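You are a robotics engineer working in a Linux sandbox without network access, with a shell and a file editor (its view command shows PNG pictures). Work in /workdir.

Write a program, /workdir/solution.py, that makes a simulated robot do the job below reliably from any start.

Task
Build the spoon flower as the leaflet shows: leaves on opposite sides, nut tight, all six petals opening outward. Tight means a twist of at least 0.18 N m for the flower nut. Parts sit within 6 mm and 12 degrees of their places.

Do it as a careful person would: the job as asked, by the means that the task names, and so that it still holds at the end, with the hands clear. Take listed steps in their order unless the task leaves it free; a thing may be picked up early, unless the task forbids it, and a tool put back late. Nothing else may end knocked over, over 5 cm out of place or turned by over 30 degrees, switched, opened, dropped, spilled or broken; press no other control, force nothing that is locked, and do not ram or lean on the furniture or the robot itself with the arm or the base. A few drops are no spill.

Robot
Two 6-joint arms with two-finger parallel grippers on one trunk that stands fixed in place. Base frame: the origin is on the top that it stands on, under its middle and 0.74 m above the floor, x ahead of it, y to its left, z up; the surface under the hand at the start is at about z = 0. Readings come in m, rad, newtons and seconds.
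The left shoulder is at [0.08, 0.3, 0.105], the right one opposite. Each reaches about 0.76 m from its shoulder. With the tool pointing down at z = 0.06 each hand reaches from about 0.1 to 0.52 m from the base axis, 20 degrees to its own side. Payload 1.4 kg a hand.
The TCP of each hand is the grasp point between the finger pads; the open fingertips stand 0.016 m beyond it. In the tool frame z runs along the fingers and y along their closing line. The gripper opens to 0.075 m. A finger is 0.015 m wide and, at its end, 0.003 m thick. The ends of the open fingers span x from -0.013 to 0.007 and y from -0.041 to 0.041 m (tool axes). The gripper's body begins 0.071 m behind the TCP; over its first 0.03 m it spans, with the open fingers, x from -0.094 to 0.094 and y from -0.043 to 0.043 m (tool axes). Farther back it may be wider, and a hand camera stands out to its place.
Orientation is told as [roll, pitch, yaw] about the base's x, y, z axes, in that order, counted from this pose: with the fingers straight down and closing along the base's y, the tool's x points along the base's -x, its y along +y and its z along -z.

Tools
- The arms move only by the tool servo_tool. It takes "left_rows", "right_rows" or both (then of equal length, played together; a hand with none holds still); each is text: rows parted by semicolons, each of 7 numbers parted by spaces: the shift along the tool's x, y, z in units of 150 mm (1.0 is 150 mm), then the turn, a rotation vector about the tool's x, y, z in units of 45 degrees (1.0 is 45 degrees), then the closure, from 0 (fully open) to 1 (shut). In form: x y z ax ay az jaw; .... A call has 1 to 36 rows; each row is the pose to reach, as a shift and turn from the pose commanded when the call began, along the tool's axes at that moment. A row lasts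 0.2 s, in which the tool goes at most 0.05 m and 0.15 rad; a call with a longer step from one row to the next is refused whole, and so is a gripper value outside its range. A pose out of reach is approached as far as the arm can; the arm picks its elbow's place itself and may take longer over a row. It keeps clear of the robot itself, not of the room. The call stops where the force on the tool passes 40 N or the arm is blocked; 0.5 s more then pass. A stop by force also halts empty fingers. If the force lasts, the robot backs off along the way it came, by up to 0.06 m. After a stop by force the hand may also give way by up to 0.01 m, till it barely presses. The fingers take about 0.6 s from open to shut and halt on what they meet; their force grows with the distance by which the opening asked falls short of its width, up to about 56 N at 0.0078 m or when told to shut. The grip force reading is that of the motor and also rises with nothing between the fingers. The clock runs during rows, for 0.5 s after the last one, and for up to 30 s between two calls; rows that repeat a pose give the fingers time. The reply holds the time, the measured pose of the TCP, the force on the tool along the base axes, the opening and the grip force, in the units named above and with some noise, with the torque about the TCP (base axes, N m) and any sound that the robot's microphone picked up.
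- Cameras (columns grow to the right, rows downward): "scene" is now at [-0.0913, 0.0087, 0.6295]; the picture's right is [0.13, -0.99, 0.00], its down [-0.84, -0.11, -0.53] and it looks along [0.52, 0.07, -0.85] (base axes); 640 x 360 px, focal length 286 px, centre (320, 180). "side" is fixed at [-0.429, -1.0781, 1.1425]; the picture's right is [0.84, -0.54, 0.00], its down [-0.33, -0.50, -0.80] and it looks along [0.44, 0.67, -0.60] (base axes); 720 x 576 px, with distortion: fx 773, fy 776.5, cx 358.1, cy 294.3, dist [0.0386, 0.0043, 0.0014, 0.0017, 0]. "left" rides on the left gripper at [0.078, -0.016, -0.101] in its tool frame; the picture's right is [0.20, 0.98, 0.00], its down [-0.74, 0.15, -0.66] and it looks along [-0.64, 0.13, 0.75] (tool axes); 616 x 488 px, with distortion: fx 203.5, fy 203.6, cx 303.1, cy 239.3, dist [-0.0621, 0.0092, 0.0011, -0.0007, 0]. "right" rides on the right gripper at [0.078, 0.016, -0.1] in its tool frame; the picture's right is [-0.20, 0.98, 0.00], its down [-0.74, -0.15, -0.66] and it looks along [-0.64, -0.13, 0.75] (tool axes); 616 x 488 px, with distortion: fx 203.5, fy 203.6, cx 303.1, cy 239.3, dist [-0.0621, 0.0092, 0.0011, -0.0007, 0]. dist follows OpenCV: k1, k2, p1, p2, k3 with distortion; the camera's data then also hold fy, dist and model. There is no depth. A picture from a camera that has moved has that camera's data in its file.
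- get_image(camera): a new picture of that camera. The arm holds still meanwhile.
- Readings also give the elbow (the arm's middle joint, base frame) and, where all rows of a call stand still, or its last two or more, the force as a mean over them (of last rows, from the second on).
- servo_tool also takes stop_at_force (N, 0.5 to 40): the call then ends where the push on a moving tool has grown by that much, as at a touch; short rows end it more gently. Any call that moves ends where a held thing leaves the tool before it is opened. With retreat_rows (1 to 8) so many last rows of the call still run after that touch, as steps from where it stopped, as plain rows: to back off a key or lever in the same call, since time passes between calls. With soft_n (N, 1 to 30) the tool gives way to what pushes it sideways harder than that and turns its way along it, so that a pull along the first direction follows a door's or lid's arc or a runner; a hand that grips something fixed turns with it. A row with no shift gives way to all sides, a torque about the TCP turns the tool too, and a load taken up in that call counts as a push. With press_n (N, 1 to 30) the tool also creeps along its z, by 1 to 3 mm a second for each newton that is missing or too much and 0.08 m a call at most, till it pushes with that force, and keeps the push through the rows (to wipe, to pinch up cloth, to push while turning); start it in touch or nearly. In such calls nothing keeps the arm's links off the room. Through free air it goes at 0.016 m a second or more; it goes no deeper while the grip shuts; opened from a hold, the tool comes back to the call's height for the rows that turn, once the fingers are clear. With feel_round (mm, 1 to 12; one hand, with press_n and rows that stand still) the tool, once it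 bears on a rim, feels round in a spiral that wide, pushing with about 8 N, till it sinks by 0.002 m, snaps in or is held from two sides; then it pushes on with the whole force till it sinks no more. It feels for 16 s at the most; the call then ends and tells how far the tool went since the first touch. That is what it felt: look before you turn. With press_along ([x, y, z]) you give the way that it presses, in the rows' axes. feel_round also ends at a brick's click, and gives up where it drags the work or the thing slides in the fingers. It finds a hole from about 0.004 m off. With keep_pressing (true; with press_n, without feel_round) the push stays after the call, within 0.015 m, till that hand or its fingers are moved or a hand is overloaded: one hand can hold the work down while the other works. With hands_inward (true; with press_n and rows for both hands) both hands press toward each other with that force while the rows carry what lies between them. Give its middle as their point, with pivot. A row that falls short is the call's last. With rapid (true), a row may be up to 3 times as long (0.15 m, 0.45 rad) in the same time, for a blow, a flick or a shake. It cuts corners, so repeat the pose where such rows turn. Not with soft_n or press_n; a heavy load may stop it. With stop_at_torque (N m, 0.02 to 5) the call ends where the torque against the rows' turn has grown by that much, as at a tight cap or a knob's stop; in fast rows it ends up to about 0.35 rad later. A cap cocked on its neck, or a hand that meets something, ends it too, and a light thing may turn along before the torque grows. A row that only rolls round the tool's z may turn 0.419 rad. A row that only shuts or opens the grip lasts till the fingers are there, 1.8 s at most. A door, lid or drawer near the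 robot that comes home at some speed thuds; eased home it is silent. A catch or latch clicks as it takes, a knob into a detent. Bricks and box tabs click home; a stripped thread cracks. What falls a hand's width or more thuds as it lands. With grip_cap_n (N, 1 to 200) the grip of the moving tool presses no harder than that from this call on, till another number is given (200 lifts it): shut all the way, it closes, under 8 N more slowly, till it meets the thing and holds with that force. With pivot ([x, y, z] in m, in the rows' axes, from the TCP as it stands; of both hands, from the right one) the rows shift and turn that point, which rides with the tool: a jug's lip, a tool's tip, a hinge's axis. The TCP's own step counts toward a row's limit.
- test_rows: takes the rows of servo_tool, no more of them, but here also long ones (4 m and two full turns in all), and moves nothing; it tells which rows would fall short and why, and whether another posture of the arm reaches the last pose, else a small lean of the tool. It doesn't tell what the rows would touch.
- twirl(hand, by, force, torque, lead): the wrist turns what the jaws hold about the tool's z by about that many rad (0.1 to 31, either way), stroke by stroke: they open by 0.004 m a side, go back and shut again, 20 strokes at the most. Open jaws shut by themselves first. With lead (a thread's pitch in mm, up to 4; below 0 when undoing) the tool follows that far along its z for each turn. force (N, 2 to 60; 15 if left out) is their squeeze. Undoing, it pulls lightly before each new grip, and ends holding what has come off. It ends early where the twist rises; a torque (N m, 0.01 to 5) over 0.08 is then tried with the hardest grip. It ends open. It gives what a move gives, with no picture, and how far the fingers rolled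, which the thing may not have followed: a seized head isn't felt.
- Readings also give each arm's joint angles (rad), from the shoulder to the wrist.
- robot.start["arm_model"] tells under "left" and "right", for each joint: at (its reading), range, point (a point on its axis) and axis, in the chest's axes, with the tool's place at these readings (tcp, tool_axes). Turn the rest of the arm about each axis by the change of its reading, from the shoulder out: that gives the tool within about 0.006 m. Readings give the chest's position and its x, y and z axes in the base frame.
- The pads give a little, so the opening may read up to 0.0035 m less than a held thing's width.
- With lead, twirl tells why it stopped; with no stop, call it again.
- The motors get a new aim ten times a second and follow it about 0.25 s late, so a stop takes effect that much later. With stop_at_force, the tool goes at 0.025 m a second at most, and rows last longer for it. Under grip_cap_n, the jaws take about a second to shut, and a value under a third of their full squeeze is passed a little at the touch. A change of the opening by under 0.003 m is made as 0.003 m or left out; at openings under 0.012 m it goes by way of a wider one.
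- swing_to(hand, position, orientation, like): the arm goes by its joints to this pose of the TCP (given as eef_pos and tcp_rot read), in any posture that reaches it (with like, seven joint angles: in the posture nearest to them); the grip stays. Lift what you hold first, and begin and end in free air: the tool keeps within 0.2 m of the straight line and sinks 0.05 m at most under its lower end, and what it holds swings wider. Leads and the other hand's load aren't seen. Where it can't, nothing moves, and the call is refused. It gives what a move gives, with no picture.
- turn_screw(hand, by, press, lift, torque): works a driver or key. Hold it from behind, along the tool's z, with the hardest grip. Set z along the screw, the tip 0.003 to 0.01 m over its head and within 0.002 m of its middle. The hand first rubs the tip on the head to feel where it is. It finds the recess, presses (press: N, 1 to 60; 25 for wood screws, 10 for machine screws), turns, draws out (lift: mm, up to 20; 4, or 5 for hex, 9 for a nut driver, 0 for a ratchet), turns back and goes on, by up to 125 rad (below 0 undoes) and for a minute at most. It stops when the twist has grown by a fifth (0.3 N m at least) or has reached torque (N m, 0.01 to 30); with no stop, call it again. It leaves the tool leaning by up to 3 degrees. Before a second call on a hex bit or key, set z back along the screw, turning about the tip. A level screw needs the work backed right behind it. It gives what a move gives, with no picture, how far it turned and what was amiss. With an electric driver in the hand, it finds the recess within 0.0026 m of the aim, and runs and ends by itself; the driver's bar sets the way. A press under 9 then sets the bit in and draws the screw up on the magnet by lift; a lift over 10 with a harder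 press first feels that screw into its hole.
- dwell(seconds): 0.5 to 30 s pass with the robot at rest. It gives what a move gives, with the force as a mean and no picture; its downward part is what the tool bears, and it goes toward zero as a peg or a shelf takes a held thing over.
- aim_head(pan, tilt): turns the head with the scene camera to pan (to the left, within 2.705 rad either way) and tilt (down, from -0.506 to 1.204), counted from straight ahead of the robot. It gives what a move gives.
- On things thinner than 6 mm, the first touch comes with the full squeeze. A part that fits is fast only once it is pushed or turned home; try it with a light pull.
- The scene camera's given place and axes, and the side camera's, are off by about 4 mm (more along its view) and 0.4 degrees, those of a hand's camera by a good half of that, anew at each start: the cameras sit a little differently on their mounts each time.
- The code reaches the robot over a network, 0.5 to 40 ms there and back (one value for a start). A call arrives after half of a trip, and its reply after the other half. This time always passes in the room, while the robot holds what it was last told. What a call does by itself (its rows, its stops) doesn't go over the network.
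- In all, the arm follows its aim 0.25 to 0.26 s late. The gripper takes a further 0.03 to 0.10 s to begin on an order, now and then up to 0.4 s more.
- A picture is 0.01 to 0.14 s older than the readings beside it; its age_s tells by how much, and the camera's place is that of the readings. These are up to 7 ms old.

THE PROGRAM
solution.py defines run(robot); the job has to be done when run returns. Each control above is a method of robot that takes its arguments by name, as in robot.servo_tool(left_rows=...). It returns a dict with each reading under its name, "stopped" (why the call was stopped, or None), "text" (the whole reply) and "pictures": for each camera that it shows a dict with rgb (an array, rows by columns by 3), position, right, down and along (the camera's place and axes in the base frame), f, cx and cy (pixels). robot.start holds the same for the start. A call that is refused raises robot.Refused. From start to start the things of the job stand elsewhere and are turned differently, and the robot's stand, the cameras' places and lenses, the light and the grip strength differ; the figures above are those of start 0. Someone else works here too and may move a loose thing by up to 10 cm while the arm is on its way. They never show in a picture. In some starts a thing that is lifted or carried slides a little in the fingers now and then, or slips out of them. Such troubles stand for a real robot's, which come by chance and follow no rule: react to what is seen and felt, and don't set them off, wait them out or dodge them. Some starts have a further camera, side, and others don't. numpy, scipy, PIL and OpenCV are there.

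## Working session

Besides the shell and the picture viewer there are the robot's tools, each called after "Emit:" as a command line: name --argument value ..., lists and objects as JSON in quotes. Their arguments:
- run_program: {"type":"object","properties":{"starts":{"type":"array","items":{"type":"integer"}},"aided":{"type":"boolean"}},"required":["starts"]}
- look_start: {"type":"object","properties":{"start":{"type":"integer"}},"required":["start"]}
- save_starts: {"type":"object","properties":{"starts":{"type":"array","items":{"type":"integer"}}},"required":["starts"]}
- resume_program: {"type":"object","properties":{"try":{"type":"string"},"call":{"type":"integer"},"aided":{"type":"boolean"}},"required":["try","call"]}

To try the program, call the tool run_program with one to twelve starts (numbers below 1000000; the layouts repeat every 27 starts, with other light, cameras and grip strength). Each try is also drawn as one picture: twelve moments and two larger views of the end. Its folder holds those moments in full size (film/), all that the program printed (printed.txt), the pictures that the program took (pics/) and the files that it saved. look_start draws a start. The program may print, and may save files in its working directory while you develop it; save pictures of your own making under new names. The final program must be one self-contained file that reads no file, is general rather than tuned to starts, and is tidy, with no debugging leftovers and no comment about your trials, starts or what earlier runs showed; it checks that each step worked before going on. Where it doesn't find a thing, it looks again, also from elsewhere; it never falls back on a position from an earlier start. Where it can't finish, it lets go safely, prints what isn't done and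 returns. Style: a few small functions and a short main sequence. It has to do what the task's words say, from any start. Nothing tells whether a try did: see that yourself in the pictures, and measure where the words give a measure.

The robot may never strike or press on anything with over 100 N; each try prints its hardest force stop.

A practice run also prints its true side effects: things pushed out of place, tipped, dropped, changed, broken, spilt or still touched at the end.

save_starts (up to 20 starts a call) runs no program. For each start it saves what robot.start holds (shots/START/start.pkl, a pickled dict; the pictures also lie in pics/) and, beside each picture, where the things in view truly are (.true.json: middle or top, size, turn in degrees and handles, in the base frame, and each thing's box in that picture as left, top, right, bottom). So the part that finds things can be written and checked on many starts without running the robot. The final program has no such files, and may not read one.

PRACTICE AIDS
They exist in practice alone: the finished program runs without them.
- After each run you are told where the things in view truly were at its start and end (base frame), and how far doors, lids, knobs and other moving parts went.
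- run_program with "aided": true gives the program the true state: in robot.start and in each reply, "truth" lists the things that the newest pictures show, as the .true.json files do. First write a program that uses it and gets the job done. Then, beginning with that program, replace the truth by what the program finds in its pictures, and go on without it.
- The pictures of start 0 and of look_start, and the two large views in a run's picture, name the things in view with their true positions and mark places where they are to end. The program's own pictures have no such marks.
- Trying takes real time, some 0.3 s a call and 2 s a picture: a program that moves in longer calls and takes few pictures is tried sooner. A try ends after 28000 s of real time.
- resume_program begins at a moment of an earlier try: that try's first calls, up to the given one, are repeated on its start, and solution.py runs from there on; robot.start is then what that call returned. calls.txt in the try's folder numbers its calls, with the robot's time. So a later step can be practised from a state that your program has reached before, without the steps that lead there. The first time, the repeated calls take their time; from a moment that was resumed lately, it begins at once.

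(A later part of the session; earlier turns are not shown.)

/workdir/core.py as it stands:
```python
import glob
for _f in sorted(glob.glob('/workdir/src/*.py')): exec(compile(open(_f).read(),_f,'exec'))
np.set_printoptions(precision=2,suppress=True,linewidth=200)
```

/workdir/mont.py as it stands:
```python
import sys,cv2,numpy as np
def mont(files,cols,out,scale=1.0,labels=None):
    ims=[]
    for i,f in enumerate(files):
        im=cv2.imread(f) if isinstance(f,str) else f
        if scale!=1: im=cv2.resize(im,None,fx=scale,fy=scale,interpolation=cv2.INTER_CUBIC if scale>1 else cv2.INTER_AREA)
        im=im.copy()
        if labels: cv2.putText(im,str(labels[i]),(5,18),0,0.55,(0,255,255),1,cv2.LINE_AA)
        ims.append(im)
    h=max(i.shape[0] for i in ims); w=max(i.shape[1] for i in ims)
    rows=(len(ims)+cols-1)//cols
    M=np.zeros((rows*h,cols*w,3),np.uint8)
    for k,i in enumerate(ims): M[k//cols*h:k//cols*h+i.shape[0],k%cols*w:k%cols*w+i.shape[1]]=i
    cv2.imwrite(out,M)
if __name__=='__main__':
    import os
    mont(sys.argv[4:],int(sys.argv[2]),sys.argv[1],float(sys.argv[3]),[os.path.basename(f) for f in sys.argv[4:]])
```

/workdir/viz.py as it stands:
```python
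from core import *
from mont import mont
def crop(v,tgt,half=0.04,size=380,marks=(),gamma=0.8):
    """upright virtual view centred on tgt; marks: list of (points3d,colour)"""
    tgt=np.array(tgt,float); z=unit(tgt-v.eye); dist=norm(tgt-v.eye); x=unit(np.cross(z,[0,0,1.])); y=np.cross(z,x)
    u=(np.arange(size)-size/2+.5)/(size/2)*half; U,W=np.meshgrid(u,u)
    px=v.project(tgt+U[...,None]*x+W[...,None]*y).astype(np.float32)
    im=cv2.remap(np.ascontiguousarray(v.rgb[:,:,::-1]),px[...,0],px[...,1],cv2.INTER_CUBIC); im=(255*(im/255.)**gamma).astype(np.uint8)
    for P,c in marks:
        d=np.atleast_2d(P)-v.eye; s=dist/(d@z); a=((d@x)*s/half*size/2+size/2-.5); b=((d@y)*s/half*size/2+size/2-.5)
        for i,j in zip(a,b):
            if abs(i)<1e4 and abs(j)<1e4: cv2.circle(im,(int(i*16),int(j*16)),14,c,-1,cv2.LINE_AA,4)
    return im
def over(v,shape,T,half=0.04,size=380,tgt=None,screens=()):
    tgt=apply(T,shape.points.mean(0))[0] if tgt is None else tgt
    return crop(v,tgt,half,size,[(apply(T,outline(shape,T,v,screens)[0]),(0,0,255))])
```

```bash
cd /workdir; cat src/k_pick.py; cat src/m_main.py
```

```text
# ---------------------------------------------------------------- picking parts up

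FORCE, UP, BACK = 40, shift(z=LIFT), shift(z=-LIFT)


def check_hold(arm, part):
    if not -4.5 * MM < arm.gap - part.width < 2.5 * MM:
        raise Failed(f"the {part.kind} is not in the {arm.side} hand as it should be")


def close_on(world, arm, part, pose, width):
    """From close by, looks whether the part is still there, and shuts the hand on it in that pose."""
    start, giver = arm.pose, part.arm
    arm.settle(start, 1.5 * MM)
    screens = [(hand_solids(giver.gap), giver.pose)] if giver else []
    spread = [3 * MM] * 3 + [3 * DEG] * 3 if giver else [4 * MM, 4 * MM, 1.5 * MM, 1e-4, 1e-4, 8 * DEG]
    views, frame = [world.look(arm)], shift(*part.middle)
    T, met = max((fit(part.shape, part.T, views, spread, reaches + (4, 3, 2, 2, 1.5), screens, frame=frame)
                  for reaches in ((), (14, 8))), key=lambda each: each[1].mean())
    if met.mean() < 0.25:
        raise Failed(f"the {part.kind} is no longer where it was")
    goal = T @ pose
    near = shift(*unit((start - part.T @ pose)[:3, 3]) * 9 * MM) @ goal
    arm.glide(start, near, 4 * MM)
    arm.settle(near, 1.2 * MM, 5)
    arm.glide(near, goal)
    if norm((arm.pose - goal)[:3, 3]) > 2 * MM:
        arm.settle(goal, 2 * MM, 4)
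    x, _, z = (inv(arm.pose) @ goal)[:3, 3]
    arm.grip(0, 200 if part.kind == "petal" else FORCE)
    part.arm, part.hold, part.width = arm, shift(x, 0, z) @ inv(pose), width
    check_hold(arm, part)


def take(world, arm, part, choice):
    """Picks a part off the bench with the best of these grasps."""
    goal = part.T @ choice.poses[0]
    world.open(arm, choice.width + SPARE)
    world.make_room(arm, goal)
    world.move(arm, UP @ goal)
    arm.settle(UP @ goal, 1.5 * MM)
    close_on(world, arm, part, choice.poses[0], choice.width)
    arm.glide(arm.pose, shift(z=0.045) @ goal, 8 * MM)
    check_hold(arm, part)


def put(world, arm, place):
    """Sets the part that the arm holds down in that pose."""
    part = world.held(arm)
    goal = shift(z=0.5 * MM) @ place @ inv(part.hold)
    world.make_room(arm, goal)
    world.move(arm, UP @ goal)
    arm.settle(UP @ goal, 1.5 * MM)
    arm.glide(UP @ goal, goal, 3 * MM)
    part.arm, part.T = None, shift(*(arm.pose - goal)[:2, 3]) @ place
    arm.grip(part.width + SPARE)
    arm.glide(goal, UP @ goal, 8 * MM)


def relocate(world, part, taker, wanted):
    helper, choice, place = better_place(world, part, taker, wanted)
    take(world, helper, part, choice)
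    put(world, helper, place)


def pick_up(world, arm, part, wanted):
    """Picks a part up with one of the wanted grasps; if need be, it is first put in a better place."""
    for _ in range(3):
        choice = to_pick(world.space(arm, [part], alone=True), part.T, wanted, MM)
        if len(choice.poses):
            return take(world, arm, part, choice)
        relocate(world, part, arm, wanted)
    raise Failed(f"the {part.kind} cannot be picked up as it has to be")


@functools.cache
def offers():
    """Easy poses of the right hand between the two arms."""
    q = RNG.uniform(LOW, HIGH, (400000, 6))
    poses = forward("right", q[slack(q) > 15 * DEG])
    return poses[(abs(poses[:, :3, 3] - [0.28, 0, 0.21]) < [0.17, 0.3, 0.13]).all(1)]


def beside(pose, width, wanted):
    """The wanted grasps that the left hand can take while the right one holds the part in that pose."""
    left, right = hand_balls("left", wanted.width + SPARE), hand_balls("right", width + SPARE)
    for balls in left, right:
        balls[2 * len(FINGER_BALLS):, 3] += 6 * MM
    room = apart(carry(wanted.poses, left), carry(pose, right)) - 3 * MM
    reached = (slack(backward("left", offers()[:300, None] @ inv(pose) @ wanted.poses)) > 15 * DEG).mean(0)
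    return wanted.rated(np.minimum(room, (reached - 0.015) * 0.1), 0)


def meeting(world, part, wanted):
    """The pose in which the right hand is to hold the part out, and the grasp with which the left one takes it."""
    wanted = beside(inv(part.hold), part.width, wanted)
    T, which = RNG.choice(offers(), 20000) @ part.hold, RNG.integers(len(wanted.poses), size=20000)
    hands = [(world.right, T @ inv(part.hold), part.width + SPARE), (world.left, T @ wanted.poses[which], wanted.width + SPARE)]
    good = np.flatnonzero(slack(world.left.joints(hands[1][1])) > 10 * DEG)[:500]
    room, bodies = [], []
    for arm, poses, gap in hands:
        stations = [(poses[good], gap), (poses[good] @ BACK, gap)]
        room.append(room_along(world.space(arm, [part], alone=True), stations))
        balls = np.concatenate([each for poses, _ in stations for each in body(arm, arm.joints(poses), gap)], 1)
        bodies.append(balls[:, balls[0, :, 3] > 0.012])
    room = np.min(room + [apart(*bodies) - 10 * MM], 0)
    if room.max() < 2 * MM:
        raise Failed(f"no room to hand the {part.kind} over")
    best = good[(np.minimum(room, 12 * MM) + wanted.merit[which[good]] - T[good, 2, 3] / 50 - (room < 2 * MM)).argmax()]
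    return T[best], wanted.poses[which[best]]


def hand_over(world, part, wanted):
    """Passes a part from the right hand to the left one."""
    left, right = world.arms
    T, pose = meeting(world, part, wanted)
    world.open(left, wanted.width + SPARE)
    giving, gap = T @ inv(part.hold), part.width + SPARE
    world.move(right, giving)
    right.settle(giving, 1.5 * MM)
    part.T = right.pose @ part.hold
    world.follow(left, left.joints(part.T @ pose @ BACK))
    left.settle(part.T @ pose @ BACK, 1.5 * MM)
    close_on(world, left, part, pose, wanted.width)
    right.grip(gap)
    right.glide(giving, giving @ BACK, 6 * MM)


def inspect(world, part):
    """Shows the part in the left hand to the right camera from several sides, to learn how it lies between the pads."""
    left, right = world.arms
    mirror = np.diag([1, -1, 1, 1])
    poses = RNG.choice(mirror @ offers() @ mirror, 400)
    middles = apply(poses @ part.hold, part.shape.middle)[:, 0]
    room = world.space(left, alone=True).clearance(left.joints(poses), left.gap, part.load())
    pose = poses[(5 * np.minimum(room, 0.03) - norm(middles - [0.25, -0.1, 0.08], axis=1)).argmax()]
    world.move(left, pose)
    left.settle(pose, 1)
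    views, T = [world.look(left)], left.pose @ part.hold
    for _ in range(3):
        post = viewpoint(world.space(right), apply(T, part.shape.middle)[0], [view.eye for view in views], (0.2, 1), 0.04)[1]
        with contextlib.suppress(Blocked):
            if post is not None:
                world.follow(right, right.joints(post))
                views.append(world.look(right))
    T, met = search(part.shape, T, views, [2 * MM] * 3 + [6 * DEG] * 3, (8, 5, 5, 4, 3, 2, 2, 1.5, 1.5),
                    [(hand_solids(left.gap), left.pose)], frame=left.pose @ PAD)
    if met.mean() < 0.35:
        raise Failed(f"the {part.kind} is not seen in the left hand")
    part.hold = inv(left.pose) @ T


@functools.lru_cache(8)
def first_grasp(world, kind, pitch, wanted):
    """The arm that is to pick a part up, and its grasps: the left one if it can at once hold it as wanted."""
    choice = from_above(kind, pitch, wanted)
    if len(choice.poses):
        return world.left, choice
    choice = from_above(kind, pitch, grasps(kind, False)[0])
    fitting = np.array([beside(pose, choice.width, wanted).best for pose in choice.poses]).clip(min=-1)
    return world.right, choice.rated(fitting - fitting.max(initial=-0.5) + 4 * MM, 0)


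def fetch(world, kind, wishes):
    """Gets the handiest part of that kind into the left hand, held as in one of the wishes."""
    plans = []
    for part in world.loose(kind):
        spaces, movable = {arm: world.space(arm, [part], alone=True) for arm in world.arms}, ease(world, part)
        for wanted in wishes:
            arm, choice = first_grasp(world, kind, pitch_of(part), wanted)
            if len(choice.poses):
                merit = max(to_pick(spaces[arm], part.T, choice, MM).best, movable - 0.05, -1) + wanted.best
                plans.append((merit - 0.06 * (arm is world.right), part, wanted, arm, choice))
    if not plans:
        raise Failed(f"there is no {kind} that can be taken")
    _, part, wanted, arm, choice = max(plans, key=first)
    pick_up(world, arm, part, choice)
    if arm is world.right:
        hand_over(world, part, wanted)
    return part


def put_away(world, arm):
    """Sets down what the arm still holds, wherever there is room."""
    part = world.held(arm)
    space, held = world.space(arm, alone=True), Grasps(inv(part.hold)[None], np.zeros(1), part.width)
    for place in free_places(space, part.kind, KINDS[part.kind][1]):
        if to_pick(space, place, held, 1.5 * MM).best > -1:
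            return put(world, arm, place)
    raise Failed(f"no place for the {part.kind}")
# ---------------------------------------------------------------- the job

def review(world, steps):
    """Looks which of these steps are done."""
    for step in steps:
        confirm(world, step, world.stand.T @ world.built[step] if step in world.built else world.seat(step))


def free_hands(world):
    """Sets down what the hands still hold and draws them back."""
    for arm in world.arms:
        part = world.held(arm)
        if part and arm.gap < 1.2 * MM:
            world.parts.remove(part)
        elif part:
            put_away(world, arm)
    for arm in world.arms:
        world.park(arm)


def build(world):
    """Takes the steps that are left, in the leaflet's order."""
    if LEAF not in world.built:
        choose_sides(world)
    for part in world.parts[len(FIXTURES):]:
        if ease(world, part, later=True) < min(ease(world, part) - MM, -2 * MM):    # the flower would shut it off
            relocate(world, part, world.left, grasps(part.kind)[0])
    for step in range(len(STEPS)):
        if step not in world.built:
            mount(world, step)
        if step == NUT and not world.tight:
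            tighten(world)
    review(world, range(NUT + 1, len(STEPS) - 1))


def run(robot):
    world = World(robot)
    wake(world)
    for attempt in range(10):
        try:
            free_hands(world)
            survey(world)
            review(world, world.to_do()[:attempt > 0])
            build(world)
        except Failed as trouble:
            print(f"Trouble: {trouble}.")
        if not world.to_do():
            break
    with contextlib.suppress(Failed):
        free_hands(world)
    undone = [f"{STEPS[step][0]} (step {step + 1})" for step in world.to_do()] + ["tightening the nut"] * (not world.tight)
    print("Not done: " + ", ".join(undone) if undone else "The flower is built.")
```

```bash
cd /workdir; cat src/l_mount.py
```

```text
# ---------------------------------------------------------------- mounting parts

STEM_TOP, SOCKET_TOP = 189 * MM, 170 * MM
TURNS = {"sleeve": 18, "leaf": 1, "holder": 6, "disc": 18, "nut": 18, "petal": 1}    # in how many ways each part fits
NUT_RUN, STROKE = 7 * MM, 90 * DEG     # how far the nut runs down the thread, and how far one stroke turns it
TWEAKS = (shift(*np.r_[np.zeros((1, 3)), ring(1.2 * MM, 0, 6), ring(2 * MM, 0, 4, 0.5)].T)
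          @ turn("z", np.array([0, 4, -4, 8, -8, 12, -12, 2, -2, 6, -6]) * DEG))
TWIST = 0.22                           # N m; 0.18 counts as tight


def at_height(world, T, height):
    """The same poses at that height over the stand's foot."""
    return shift(z=world.stand.T[2, 3] + height - T[..., 2, 3]) @ T


def rim_of(world, kind, seat):
    """The pose in which a part first meets the stem or its socket."""
    return at_height(world, seat, SOCKET_TOP if kind == "petal" else STEM_TOP)


def release_gap(kind, width):
    return width + (SPARE / 2 if kind == "petal" else SPARE)


def room_to_mount(world, space, kind, seats, poses, width):
    """The clearance with which the hand can bring the part to each seat in each grasp, and let go."""
    low = at_height(world, seats, np.maximum(seats[:, 2, 3] - world.stand.T[2, 3], 0.145))[:, None]
    above, gap = shift(z=12 * MM) @ rim_of(world, kind, seats)[:, None], release_gap(kind, width)
    stations = [(low @ poses, gap), (above @ poses, width)] + [(low @ poses @ shift(z=-back), gap) for back in (LIFT / 3, LIFT)]
    return room_along(space, stations)


def wishes_for(world, kind, seats):
    """The families of grasps in which a part can be mounted on one of these seats."""
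    space = world.space(world.left, alone=True)
    wishes = [choice.rated(room_to_mount(world, space, kind, seats, choice.poses, choice.width).max(0), 1.5 * MM)
              for choice in grasps(kind)]
    return [wanted for wanted in wishes if len(wanted.poses)]


def choose_sides(world):
    """Takes another pair of the stem's flats for the leaves if the arm cannot bring them to the leaflet's pair."""
    def merit(angle):
        seats = world.seat(LEAF) @ turn("z", np.array([[angle], [angle + np.pi]]))
        return min(4 * MM, *[max([from_above("leaf", 20, wanted).best for wanted in wishes_for(world, "leaf", seat)] + [-1])
                             for seat in seats])

    world.stand.T = world.stand.T @ turn("z", max([0, 60 * DEG, -60 * DEG], key=merit))


def register(world, view, spot, screens):
    """Shifts the view so that it shows the flower around that spot where it is known to be."""
    stand = world.stand
    piece = stand.shape.near(apply(inv(stand.T), spot)[0], 0.05)
    T, met = max((fit(piece, stand.T, [view], [2 * MM] * 3 + [1e-5] * 3, reaches + (3, 2, 2, 1.5), screens, loose=1e-5)
                  for reaches in ((), (8,))), key=lambda each: each[1].mean())
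    view.T = stand.T @ inv(T) @ view.T
    return met.mean()


def lookout_posts(world, part, spot):
    """Poses of the right hand from which it sees, across the left camera's view, the spot where the part is to go in."""
    space, posts = world.space(world.right), []
    eyes = [(world.left.pose @ world.left.mount())[:3, 3]]
    for _ in range(2 if part.kind == "petal" else 1):
        T = viewpoint(space, spot, eyes, (0, 0.85), 8 * MM if part.kind == "petal" else 0.03)[1]
        if T is not None:
            posts.append(T)
            eyes.append((T @ world.right.mount())[:3, 3])
    return posts


def measure(world, part, posts):
    """Finds the held part's pose against the flower in the same pictures, and from it how the hand holds it."""
    left, right = world.arms
    views = [world.look(left)]
    for post in posts:
        with contextlib.suppress(Blocked):
            if norm(right.pose - post) > 0.1:
                world.follow(right, right.joints(post))
            views.append(world.look(right))
    posts.reverse()
    pad, T, hand = left.pose @ PAD, left.pose @ part.hold, (hand_solids(left.gap), left.pose)
    seen = [register(world, view, T[:3, 3], [hand, (part.shape.solids, T)]) for view in views]
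    options = dict(screens=[hand, (world.stand.shape.solids, world.stand.T)], loose=0.25 * MM, frame=pad)
    fine, turns = (5, 4, 3, 2, 2, 1.5, 1.5), np.array([0.01, 2 if part.kind == "petal" else 0.01, 0.01]) * DEG
    T, met = fit(part.shape, T, views, np.r_[[2 * MM] * 3, turns], fine, **options)
    if met.mean() < 0.55:       # it may have slid or swung between the pads
        spread = np.r_[4 * MM, 2 * MM, 4 * MM, turns + [0, 4 * DEG, 0]]
        starts = [pad @ turn("y", angle * DEG) @ inv(pad) @ T for angle in (-24, -13, -6, 0, 6, 13, 24)]
        slid = best_fit(part.shape, starts, views, spread, (12, 7) + fine, **options)
        T, met = slid if slid[1].mean() > met.mean() + 0.04 else (T, met)
    if max(seen) < 0.3 or met.mean() < 0.3:
        raise Failed(f"the {part.kind} and the flower are not seen where they should be")
    if part.kind == "petal":    # what counts is where its tang is
        T = fit(part.shape.near(0, 22 * MM), T, views, [MM] * 3 + [1e-4] * 3, fine[-4:], options["screens"], 0.1 * MM)[0]
    part.hold = inv(left.pose) @ T
    return T


def enter(world, part, seat):
    """Lines the held part up over the stem or its socket, by sight, and starts it in."""
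    def hand(height):
        return shift(z=height * MM) @ aim @ inv(part.hold)

    arm = world.left
    aim = rim = rim_of(world, part.kind, seat)
    arm.settle(hand(10))
    posts = lookout_posts(world, part, rim[:3, 3] + [0, 0, 5 * MM])
    measure(world, part, posts)
    for offset in np.r_[np.zeros((2, 3)), ring(1.3 * MM, 0, 4), ring(2 * MM, 0, 4, np.pi / 4)]:
        aim = rim @ shift(*offset)
        for _ in range(4):
            arm.settle(hand(4), 0.4 * MM, 4)
            if norm((measure(world, part, posts) - aim)[:2, 3]) < 0.8 * MM:
                break
        arm.glide(hand(4), hand(-1.5), 1.1 * MM)
        arm.press(hand(-1.5), aim[:3, 3], 1.5)
        x, y, z = (measure(world, part, posts) - rim)[:3, 3]
        if z < -2.3 * MM and np.hypot(x, y) < 3 * MM:
            return
        arm.glide(arm.pose, shift(z=6 * MM - z) @ arm.pose, 3 * MM)
    raise Failed(f"the {part.kind} does not go in")


def lower(world, part, seat):
    """Takes the started part down as far as the hand has room. Where it catches, it is pressed, then shifted and twisted."""
    def hand(height):
        return shift(z=height) @ way[count - 1] @ tweak @ inv(part.hold)

    def left():
        return (arm.pose - hand(0))[2, 3]

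    arm, gap = world.left, release_gap(part.kind, part.width)
    way = shift(z=np.arange((arm.pose @ part.hold - seat)[2, 3].clip(0), -1.5 * MM, -0.5 * MM)) @ seat
    poses = way @ inv(part.hold)
    room = room_along(world.space(arm, alone=True), [(poses, gap), (poses @ BACK, gap)])
    count = max(1, np.logical_and.accumulate((room > 2 * MM) | (way[:, 2, 3] > 0.145)).sum())
    world.make_room(arm, np.r_[poses[:count], poses[:count] @ BACK])
    for number, tweak in enumerate(TWEAKS):
        if number:
            arm.glide(arm.pose, hand(left() + 3 * MM), 2 * MM)
        before = np.inf
        while 2.5 * MM < left() < before - 1.5 * MM:
            before = left()
            arm.glide(hand(before), hand(max(before - 7 * MM, 0)), 1.5 * MM)
            if left() > max(before - 3 * MM, 2.5 * MM):
                arm.press(hand(left() - MM), (arm.pose @ part.hold)[:3, 3], 2)
        if left() < 4.5 * MM:
            return
    raise Failed(f"the {part.kind} sticks")


def confirm(world, step, seat):
    """Looks whether the part of a step sits at that seat, if in doubt again from elsewhere, and notes what is seen."""
    kind, stand, views = STEPS[step][0], world.stand, []
    shape, middle = SHAPES[kind], apply(seat, SHAPES[kind].middle)[0]
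    for _ in range(2):
        world.record(step, seat)
        fresh = look_closer(world, middle, 2, (0.15, 0.75), 0.035, views)
        world.record(step, None)
        for view in fresh:
            register(world, view, middle, [(shape.solids, seat)])
        views += fresh
        T, met = search(shape, seat, views, [0.5 * MM, 0.5 * MM, MM, 2 * DEG, 2 * DEG, 5 * DEG], (5, 5, 4, 3, 2, 2, 1.5),
                        [(stand.shape.solids, stand.T)])
        if met.mean() > 0.4 and norm((T - seat)[:3, 3]) < 3.5 * MM:
            world.record(step, T if kind == "petal" else seat @ turn("z", heading((inv(seat) @ T)[:3, 0])))
            return True
    return False


def mount(world, step):
    """Fetches the part of a step and puts it on the flower."""
    kind, arm = STEPS[step][0], world.left
    seats = world.seat(step) @ turn("z", np.arange(TURNS[kind]) * 2 * np.pi / TURNS[kind])
    part = fetch(world, kind, wishes_for(world, kind, seats))
    if kind == "petal":
        inspect(world, part)
    room = room_to_mount(world, world.space(arm, alone=True), kind, seats, inv(part.hold), part.width)[:, 0]
    bend = abs(arm.joints(seats @ inv(part.hold))[:, 4:]).sum(1)
    seat = seats[(np.minimum(room, 5 * MM) - bend * MM).argmax()]
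    above = shift(z=12 * MM) @ rim_of(world, kind, seat)
    world.move(arm, above @ inv(part.hold))
    for last in False, True:
        try:
            enter(world, part, seat)
            lower(world, part, seat)
            break
        except Failed:
            arm.glide(arm.pose, shift(z=(above - arm.pose @ part.hold)[2, 3]) @ arm.pose, 3 * MM)
            if last:
                raise
    pose = arm.pose
    world.parts.remove(part)
    arm.grip(release_gap(kind, part.width))
    arm.glide(pose, pose @ BACK, 5 * MM)
    if not confirm(world, step, seat):
        raise Failed(f"the {kind} is not in its place")


def tighten(world):
    """Runs the nut down with a light grip, stroke by stroke, and then twists it tight with a firm one."""
    def hand(angle, sunk):
        return seat @ shift(z=-sunk) @ turn("z", start - angle) @ shift(z=19 * MM) @ pointing(0, 30 * DEG) @ inv(PAD)

    def swing(angle):
        reached = wrap(heading(hand(0, 0)[:3, 1]) - heading(arm.pose[:3, 1]))
        arm.wiggle(arm.joints(hand(np.linspace(reached, angle, 12), sunk)), fade=0)

    arm, seat, gap = world.left, world.seat(NUT), grasps("nut")[0].width + SPARE
    start = heading(apply(inv(seat), SHOULDER["left"])[0]) + np.pi + STROKE / 2
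    world.open(arm, gap)
    world.park(world.right)
    world.move(arm, hand(STROKE / 2, 0) @ BACK)
    arm.glide(hand(STROKE / 2, 0) @ BACK, hand(STROKE / 2, 0), 4 * MM)
    firm, tight = False, False
    for stroke in range(45):
        sunk = min(stroke * 0.3 * MM, NUT_RUN - MM)
        swing(0)
        angles = np.linspace(0, 0.6 * STROKE, 37) if firm else np.linspace(0, STROKE, 16)
        arm.settle(hand(0, sunk), 1.2 * MM)
        arm.grip(0, 45 if firm else 20)
        try:
            arm.send(arm.joints(hand(angles, sunk + MM * angles / STROKE))[1:], stop_at_torque=TWIST if firm else TWIST / 2)
        except Failed as stop:
            firm, tight = True, firm and "torque" in str(stop)
        arm.grip(gap)
        if tight:
            break
    swing(STROKE / 2)
    arm.glide(hand(STROKE / 2, sunk), hand(STROKE / 2, sunk) @ BACK, 5 * MM)
    world.tight = tight and confirm(world, NUT, shift(z=-NUT_RUN) @ seat)
    holder = world.stand.T @ world.built[HOLDER]
    if not world.tight:
        world.record(NUT, seat)
        raise Failed("the nut has not come tight on its seat")
    if not confirm(world, HOLDER, holder):
        world.record(HOLDER, holder)
```

```bash
cd /workdir; cat runs/049_start25/log.txt | cut -c1-260; ls runs/049_start25 | head -80 | tr '\n' ' '; cat show.py; cat data.py
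```

```text
    3 c988 v0 added [0.496, 0.159, 0.003]
    3 c988 v0 added [0.246, 0.361, 0.007]
    3 c988 v0 added [0.519, 0.287, 0.004]
    4 c989 v0   enter [-53.58 -20.95 109.23  40.29 -12.71  36.9 ]
   17 c1001 v3    measure [30 36 34 55 41 31 32 58] off [ 0.11  0.11  8.2  -0.65  0.02  0.26] hold [-0.1 -0.7  1.8  0.   0.7 -0. ] true-seen [ 0.68 -0.23 -0.8 ] yaw -156.0/-155 tilt 1/0.7
   29 c1010 v6    measure [28 35 34 53 39 37 29 56] off [ 0.22  0.24  4.03 -0.15 -0.01  0.04] hold [ 0.2  0.4  0.3 -0.   0.3  0. ] true-seen [-0.11  0.56 -0.64] yaw -157.0/-156 tilt 0/0.2
   33 c1013 v6      press 1.5 [-0.6  0.3 -3.5]
   46 c1021 v9    measure [41 55 38 54 35 55 56 58] off [ 0.76 -0.52 -4.89  0.21 -0.27 -0.44] hold [ 0.2  0.2 -0.5 -0.  -1.   0. ] true-seen [ 0.69 -0.37 -0.82] yaw -157.0/-156 tilt 0/0.3
   49 c1023 v9   lowered [ 0.38 -0.51 -0.13 -0.07  0.05  0.01] [0.3 1. ]
   58 c1033 v11    closer [(9, 'r', 0.13), (10, 'l', 0.13)] 7
   60 c1033 v11   confirm 8 True [55 54 56 57 55 56 55 54] [ 0.75  0.09 -0.2   0.43  3.68  0.1 ] true-seen [-2.16 -0.86 -2.41] yaw -156.0/-156 tilt 4/0.0
   60 c1033 v11 MOUNT 9 petal
   61 c1033 v11   take left petal [387.58 231.52  10.86] tilt 2 rel 44 merit 7.0
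   72 c1047 v12    closed [65 65] gap 34.3 moved [-0.08 -0.38 -0.16  0.2   0.01 -0.62] miss [-0.    0.    1.58]
   95 c1067 v16   inspect [58 58 57 57 55 55 55 53 57] hold [ 1.1 -0.5 -1.1  2.8  1.5  0.7] true-seen [ 0.73  0.44 -2.29] yaw -34.0/-36 tilt 71/71.6 22
   99 c1069 v16   enter [-34.6   -0.31  86.14  46.77   0.37   1.71]
  118 c1079 v19    measure [19 23 26 29 28 30 32 39] off [-15.77  -1.23  29.93  -1.22  21.86   0.35] hold [ 0.7  1.2 -2.   0.  23.5  0. ] true-seen [ 0.93 -0.3  -0.14] yaw -34.0/-36 tilt 28/21.9
  135 c1087 v22 FAILED in measure the petal and the flower are not seen where they should be ['measure'] [19 21 21 20 25 24 23 28] []
  137 c1088 v22   enter [-35.05 -18.07 121.06   7.37  -0.81   3.  ]
  150 c1096 v25    measure [26 25 26 25 24 22 31 53] off [-23.06   0.15  18.95  -0.97  25.85   0.67] hold [ 2.2  1.1 -2.7  0.  25.3 -0. ] true-seen [ 2.55 -1.59  2.21] yaw -35.0/-35 tilt 33/25.9
  168 c1104 v28    measure [29 26 28 29 25 27 38 25] off [-22.51   0.87  19.26  -1.09  25.19   0.89] hold [-0.6  1.7 -2.2  0.  24.8  0. ] true-seen [ 0.83 -3.17  1.5 ] yaw -37.0/-35 tilt 34/25.2
  172 c1105 v28 STOP servo_tool None {'left_contact_force': [-1.8, 0.9, 5.5], 'left_wrist_torque': [0.17, 0.54, -0.05], 'left_finger_force': 56.5, 'left hand out of reach, approached as far as the arm can': 'row 10 (row 10: joint 4 at its end (1 is at the shou
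calls.txt enter8.pkl enter9.pkl film film.png log.txt mount9.pkl pics printed.txt solution.py stop1105.pkl view0.pkl view1.pkl view10.pkl view11.pkl view12.pkl view13.pkl view14.pkl view15.pkl view16.pkl view17.pkl view18.pkl view19.pkl view2.pkl view20.pkl view21.pkl view22.pkl view23.pkl view24.pkl view25.pkl view26.pkl view27.pkl view3.pkl view4.pkl view5.pkl view6.pkl view7.pkl view8.pkl view9.pkl """overlay the world's belief on recorded views: show.py RUN first last [half] [cols]; each view is drawn with the state recorded at the following view"""
from data import *
from viz import crop
from mont import mont
import sys
def load_view(folder,n):
    p,a,b,e,S=pickle.load(open(f'{folder}/view{n}.pkl','rb')); w=restore(S); arm=a and getattr(w,a[0])
    v=View(dict(p,rgb=cv2.imdecode(p['rgb'],1)),arm,b); v.n=n
    for q in w.parts:
        if q.arm: q.T=q.arm.pose@q.hold
    return w,v
def folder_of(r): return glob.glob(f'/workdir/runs/{r}')[0]
if __name__=='__main__':
    f=folder_of(sys.argv[1]); half=float(sys.argv[4]) if len(sys.argv)>4 else 0.03; I=[];L=[]
    for n in range(int(sys.argv[2]),int(sys.argv[3])+1):
        w,v=load_view(f,n); held=[p for p in w.parts if p.arm]
        c=held[0].middle if held and held[0].kind!='petal' else apply(held[0].T,[0,0,0.02])[0] if held else apply(w.stand.T,[0,0,0.17])[0]
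        I.append(crop(v,c,half,300,[(apply(p.T,outline(p.shape,p.T,v)[0]),(0,0,255) if p.arm else (0,255,0)) for p in w.parts if p.arm or p is w.stand])); L.append(f'{n} {v.arm.side} {norm(v.eye-c):.2f}')
    mont(I,int(sys.argv[5]) if len(sys.argv)>5 else 4,'/workdir/v/a.png',1,L)
"""offline replay of survey records"""
from core import *
import pickle,glob,os,time
NAME={'stem sleeve':'sleeve','spoon leaf':'leaf','petal holder':'holder','centre disc':'disc','flower nut':'nut','spoon petal':'petal'}
def truth_pose(t):
    k=NAME[t['name']]; return k,shift(*t['centre'])@turn('z',t['yaw']*DEG)@turn('y',t['tilt']*DEG)@shift(*-SHAPES[k].middle)
def world():
    w=World.__new__(World); w.robot=None; w.arms=[]
    for side in('left','right'):
        a=Arm.__new__(Arm); a.side=side; a.errors,a.play,a.gap,a.bias=ERROR_MEAN.copy(),np.zeros(6),0.075,np.zeros(6); a.q=FOLDED+[0.4 if side=='left' else -0.4,0,0,0,0,0]; w.arms.append(a)
    w.left,w.right=w.arms; w.parts=[]; w.stand=None; w.limits=np.array([[-0.35,-0.8,-1],[0.9,0.9,2]]); w.clutter=np.array([[0,0,-1.]]); return w
def load(s,cal=True):
    f=sorted(glob.glob(f'/workdir/runs/*_start{s}/survey.pkl'))[-1]; rec,truth,end=pickle.load(open(f,'rb')); w=world(); w.end=end; w.limits[1,1]=end+0.045; V=[]
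    for p,a,b in rec:
        arm=None
        if a: arm=getattr(w,a[0]); arm.play,arm.gap=a[1:]
        V.append(View(dict(p,rgb=cv2.imdecode(p['rgb'],1)),arm,b))
    w.scene=V.pop(0); w.ages=[p.get('age_s') for p,a,b in rec[1:]]
    return w,V,truth
def kind(t): return NAME.get(t['name'],t['name'].replace(' parts','').replace('flower ',''))
def calibrated(s):
    """cached: views calibrated on stand and boards"""
    w,V,truth=load(s); f=f'/tmp/cal{s}.pkl'
    if not os.path.exists(f):
        FLAT=np.array([0.03,0.03,1e-4,1e-4,1e-4,0.2]); Q=Votes(V,w.end); things=[]
        for k in('stand','stem board','petal board'):
            G=[guess(Q,k,0,p,0) for p in Q.peaks(k) if all(norm((p-t.middle)[:2])>0.1 for t in things)]; T,m=max(G,key=lambda g:g[1]); T[2,3]=0
            p=Part(k,T); p.spread=FLAT; things.append(p)
        calibrate(w.arms,V,things,(50,40,30,24,18,12,8,6,4,3,2,2,1.5))
        pickle.dump(([a.errors for a in w.arms],[v.noise for v in V],[(p.kind,p.T) for p in things]),open(f,'wb'))
    E,N,P=pickle.load(open(f,'rb'))
    for a,e in zip(w.arms,E): a.errors=e
    for v,n in zip(V,N): v.noise=n; v.place()
    w.parts=[Part(*p) for p in P]; w.stand=w.parts[0]
    return w,V,truth
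def ortho(V,P,far=0.5):
    S=[]
    for v in V:
        px=v.project(P); im=sample(v.rgb,px).astype(np.float16); im[~v.shows(px)|(norm(P-v.eye,axis=-1)>far)]=np.nan; S.append(im)
    S=np.sort(np.array(S),0); n=(S[...,:1]==S[...,:1]).sum(0); return np.nan_to_num(np.take_along_axis(S,(n//2)[None].clip(max=len(S)-1),0)[0])[...,::-1].astype(np.uint8)
def run(folder,state='survey0',upto=999):
    """world (from a state dump) and views of a run folder"""
    folder=glob.glob(f'/workdir/runs/{folder}*')[0] if not os.path.isdir(f'/workdir/runs/{folder}') else f'/workdir/runs/{folder}'
    w=world(); V=[]; w.built=[]; S=None
    if os.path.exists(f'{folder}/{state}.pkl'):
        S=pickle.load(open(f'{folder}/{state}.pkl','rb')); w.end=S['end']; w.limits[1,1]=w.end+0.045; w.clutter=S['clutter']; w.built=S['built']; w.truth=S['truth']
        w.parts=[Part(k,T,s) for k,T,s,*_ in S['parts']]; w.stand=w.parts[0]
        for a,e in zip(w.arms,S['errors']): a.errors=e
    for n in range(upto):
        f=f'{folder}/view{n}.pkl'
        if not os.path.exists(f): break
        V.append(view(w,f,S is None)); V[-1].n=n
    return w,V
def view(w,f,own=False):
    p,a,b,e=pickle.load(open(f,'rb'))[:4]; arm=None
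    if a:
        arm=getattr(w,a[0]); arm.play,arm.gap=a[1:]
        if own: arm.errors=e
    return View(dict(p,rgb=cv2.imdecode(p['rgb'],1)),arm,b)
def restore(file):
    """offline world from a full state dump"""
    S=pickle.load(open(file,'rb')) if isinstance(file,str) else file; w=world(); w.built={}; w.end=S['end']; w.limits[1,1]=w.end+0.045; w.tight=S['tight']; w.truth=S['truth']
    if S['clutter'] is not None: w.clutter=S['clutter']
    for a,*x in zip(w.arms,S['errors'],S['jaw'],S['bias'],S['play'],S['q'],S['gap']): a.errors,a.jaw,a.bias,a.play,a.q,a.gap=x
    for k,T,s,side,hold,width in S['parts']:
        p=Part(k,T,s); p.arm,p.hold,p.width=side and getattr(w,side),hold,width; w.parts.append(p)
    if w.parts: w.stand=w.parts[0]
    for k,T in S['built'].items(): w.record(k,w.stand.T@T)
    return w
```

```bash
cd /workdir; ls runs | tail -32 | tr '\n' ' '; echo; cat t4.py; cat core.py; cat viz.py; cat ed.py; for d in runs/04[0-2]*; do echo $d; grep -E "SURVEY|found|fixtures" $d/log.txt | cut -c1-250; done
```

```text
031_start25 032_start25 033_start25 034_start25 035_start25 036_start25 037_start2 037_start5 038_start11 038_start14 038_start19 038_start2 038_start22 038_start24 038_start5 038_start7 039_start17 039_start3 039_start5 039_start6 040_start1 040_start25 041_start1 041_start25 042_start25 043_start25 044_start25 045_start25 046_start25 047_start25 048_start25 049_start25 
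"""petal finding on the tour views of a run"""
from show import *
f=folder_of(sys.argv[1]); S=pickle.load(open(f+'/survey0.pkl','rb')); w=world(); w.end=S['end']; V=[]
for n in range(1,25):
    p,a,b,e=pickle.load(open(f'{f}/view{n}.pkl','rb'))[:4]; arm=getattr(w,a[0]); arm.play,arm.gap=a[1:]; V.append(View(dict(p,rgb=cv2.imdecode(p['rgb'],1)),arm,b))
things=find_fixtures(w,V); Q=Votes(V,w.end); P=Q.peaks('petal',40); TT=[t for t in S['truth'] if t['name']=='spoon petal']
st=[t for t in S['truth'] if t['name']=='flower stand']; off=things[0].T[:3,3]-st[0]['centre']; off[2]=0; I=[];L=[]
for t in TT:
    k,T=truth_pose(t); T=shift(*off)@T; c=apply(T,[0.024,0,0.05])[0]; d=norm((P-c)[:,:2],axis=1); i=d.argmin(); part=examine(Q,'petal',P[i]); vs=Q.nearest(c)
    F,met=fit(SHAPES[k],T,vs,[8*MM]*3+[10*DEG]*3,(5,4,3,2,2,1.5),loose=1.2*MM)
    print(t['centre'],t['tilt'],'peak',i,round(d[i]/MM),'score',round(part.score,2),'err',round(norm(part.middle-off-t['centre'])/MM),'at truth',round(met.mean(),2),[round(float(norm(v.eye-c)),2) for v in vs[:4]],[round(float(guess(Q,'petal',p,P[i],y)[1]),2) for p in (58,-130) for y in (0,3)])
    for v in vs[:3]: I.append(crop(v,c,0.06,200)); L.append('')
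    for v in vs[:3]:
        u=copy.copy(v); u.rgb=np.uint8([(200,200,200),(200,150,90),(0,160,0),(255,120,0),(255,255,0),(40,40,255),(0,0,0)])[v.colours]; I.append(crop(u,c,0.06,200)); L.append('')
mont(I,6,f'v/{sys.argv[2]}.png',1,L)
import glob
for _f in sorted(glob.glob('/workdir/src/*.py')): exec(compile(open(_f).read(),_f,'exec'))
np.set_printoptions(precision=2,suppress=True,linewidth=200)
from core import *
from mont import mont
def crop(v,tgt,half=0.04,size=380,marks=(),gamma=0.8):
    """upright virtual view centred on tgt; marks: list of (points3d,colour)"""
    tgt=np.array(tgt,float); z=unit(tgt-v.eye); dist=norm(tgt-v.eye); x=unit(np.cross(z,[0,0,1.])); y=np.cross(z,x)
    u=(np.arange(size)-size/2+.5)/(size/2)*half; U,W=np.meshgrid(u,u)
    px=v.project(tgt+U[...,None]*x+W[...,None]*y).astype(np.float32)
    im=cv2.remap(np.ascontiguousarray(v.rgb[:,:,::-1]),px[...,0],px[...,1],cv2.INTER_CUBIC); im=(255*(im/255.)**gamma).astype(np.uint8)
    for P,c in marks:
        d=np.atleast_2d(P)-v.eye; s=dist/(d@z); a=((d@x)*s/half*size/2+size/2-.5); b=((d@y)*s/half*size/2+size/2-.5)
        for i,j in zip(a,b):
            if abs(i)<1e4 and abs(j)<1e4: cv2.circle(im,(int(i*16),int(j*16)),14,c,-1,cv2.LINE_AA,4)
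    return im
def over(v,shape,T,half=0.04,size=380,tgt=None,screens=()):
    tgt=apply(T,shape.points.mean(0))[0] if tgt is None else tgt
    return crop(v,tgt,half,size,[(apply(T,outline(shape,T,v,screens)[0]),(0,0,255))])
def sub(f,a,b,n=1):
    f=f if '/' in f or f.endswith('.py') else [x for x in __import__('glob').glob('/workdir/src/*.py') if x.split('/')[-1].startswith(f+'_')][0]
    s=open(f).read(); assert s.count(a)>=1,(f,a); assert n!=1 or s.count(a)==1,(f,a,s.count(a)); open(f,'w').write(s.replace(a,b))
runs/040_start1
   73 c85 v25    fixtures 11
runs/040_start25
   83 c78 v25    fixtures 12
runs/041_start1
   70 c81 v25    fixtures 13
  105 c91 v27    found holder [0.5] 26
  163 c127 v37    found petal [0.66 0.65 0.61 0.6 ] 58
  169 c127 v37    found leaf [0.72 0.71] 6
  203 c145 v41    found sleeve [0.7  0.69 0.65] 34
  203 c145 v41    found disc [0.73] 1
  209 c145 v41    found nut [0.73] 6
  233 c159 v45 SURVEY stand [358.25 295.53  -0.13] yaw -87 ho50/1/1 pe66/1/-0 pe65/1/1 pe61/1/1 pe60/2/0 le72/2/2 le71/2/-0 sl70/1/1 sl69/1/0 sl65/2/1 di73/2/6 nu73/1/0 229
runs/041_start25
   69 c78 v25    fixtures 13
  104 c88 v27    found holder [0.5] 25
  159 c124 v36    found petal [0.58 0.63 0.51] 55
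  165 c124 v36    found leaf [0.68 0.66] 6
  205 c149 v42    found sleeve [0.61 0.68 0.61] 40
  206 c149 v42    found disc [0.69] 1
  212 c149 v42    found nut [0.77] 5
  238 c164 v46 SURVEY stand [358.49  94.51  -0.42] yaw -92 ho50/1/1 pe58/2/-2 pe63/1/0 pe51/4/2 le68/1/-1 le66/1/-1 sl61/2/0 sl68/2/0 sl61/1/1 di69/1/6 nu77/1/1 235
runs/042_start25
```

```bash
cd /workdir; export OMP_NUM_THREADS=1; (timeout 300 python3 t4.py 041_start25 a > /tmp/a.txt 2>&1 &  timeout 300 python3 t4.py 041_start1 b > /tmp/b.txt 2>&1; wait); cat /tmp/a.txt /tmp/b.txt
```

```text
[0.496, 0.159, 0.003] 58 peak 4 5 score 0.47 err 4 at truth 0.58 [0.39, 0.41, 0.43, 0.45] [0.41, 0.35, 0.5, 0.49]
[0.246, 0.361, 0.007] 67 peak 2 4 score 0.65 err 2 at truth 0.71 [0.36, 0.37, 0.44, 0.44] [0.38, 0.39, 0.5, 0.5]
[0.519, 0.287, 0.004] 60 peak 10 50 score 0.7 err 68 at truth 0.4 [0.46, 0.49, 0.5, 0.53] [0.28, 0.25, 0.28, 0.31]
[0.389, 0.23, 0.011] 48 peak 1 1 score 0.71 err 2 at truth 0.71 [0.36, 0.37, 0.37, 0.38] [0.48, 0.47, 0.48, 0.48]
[0.431, 0.383, 0.003] 58 peak 9 6 score 0.51 err 5 at truth 0.57 [0.36, 0.44, 0.46, 0.48] [0.28, 0.23, 0.26, 0.25]
[0.452, 0.284, 0.013] 58 peak 10 3 score 0.7 err 1 at truth 0.7 [0.42, 0.45, 0.45, 0.48] [0.28, 0.23, 0.28, 0.31]
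[0.401, 0.487, 0.013] 58 peak 13 6 score 0.75 err 3 at truth 0.7 [0.37, 0.37, 0.39, 0.4] [0.41, 0.4, 0.22, 0.3]
[0.493, 0.481, 0.011] 48 peak 9 6 score 0.62 err 3 at truth 0.63 [0.39, 0.46, 0.46, 0.48] [0.35, 0.36, 0.32, 0.27]
[0.174, 0.569, 0.003] 58 peak 1 4 score 0.6 err 4 at truth 0.59 [0.27, 0.3, 0.31, 0.34] [0.54, 0.6, 0.63, 0.52]
[0.409, 0.567, 0.011] 50 peak 17 13 score 0.63 err 5 at truth 0.49 [0.4, 0.41, 0.42, 0.42] [0.23, 0.22, 0.23, 0.2]
[0.482, 0.332, 0.003] 58 peak 2 3 score 0.69 err 3 at truth 0.7 [0.37, 0.39, 0.45, 0.5] [0.54, 0.37, 0.39, 0.56]
[0.468, 0.604, 0.0] 41 peak 28 5 score 0.4 err 7 at truth 0.43 [0.45, 0.45, 0.48, 0.54] [0.21, 0.2, 0.19, 0.19]
```

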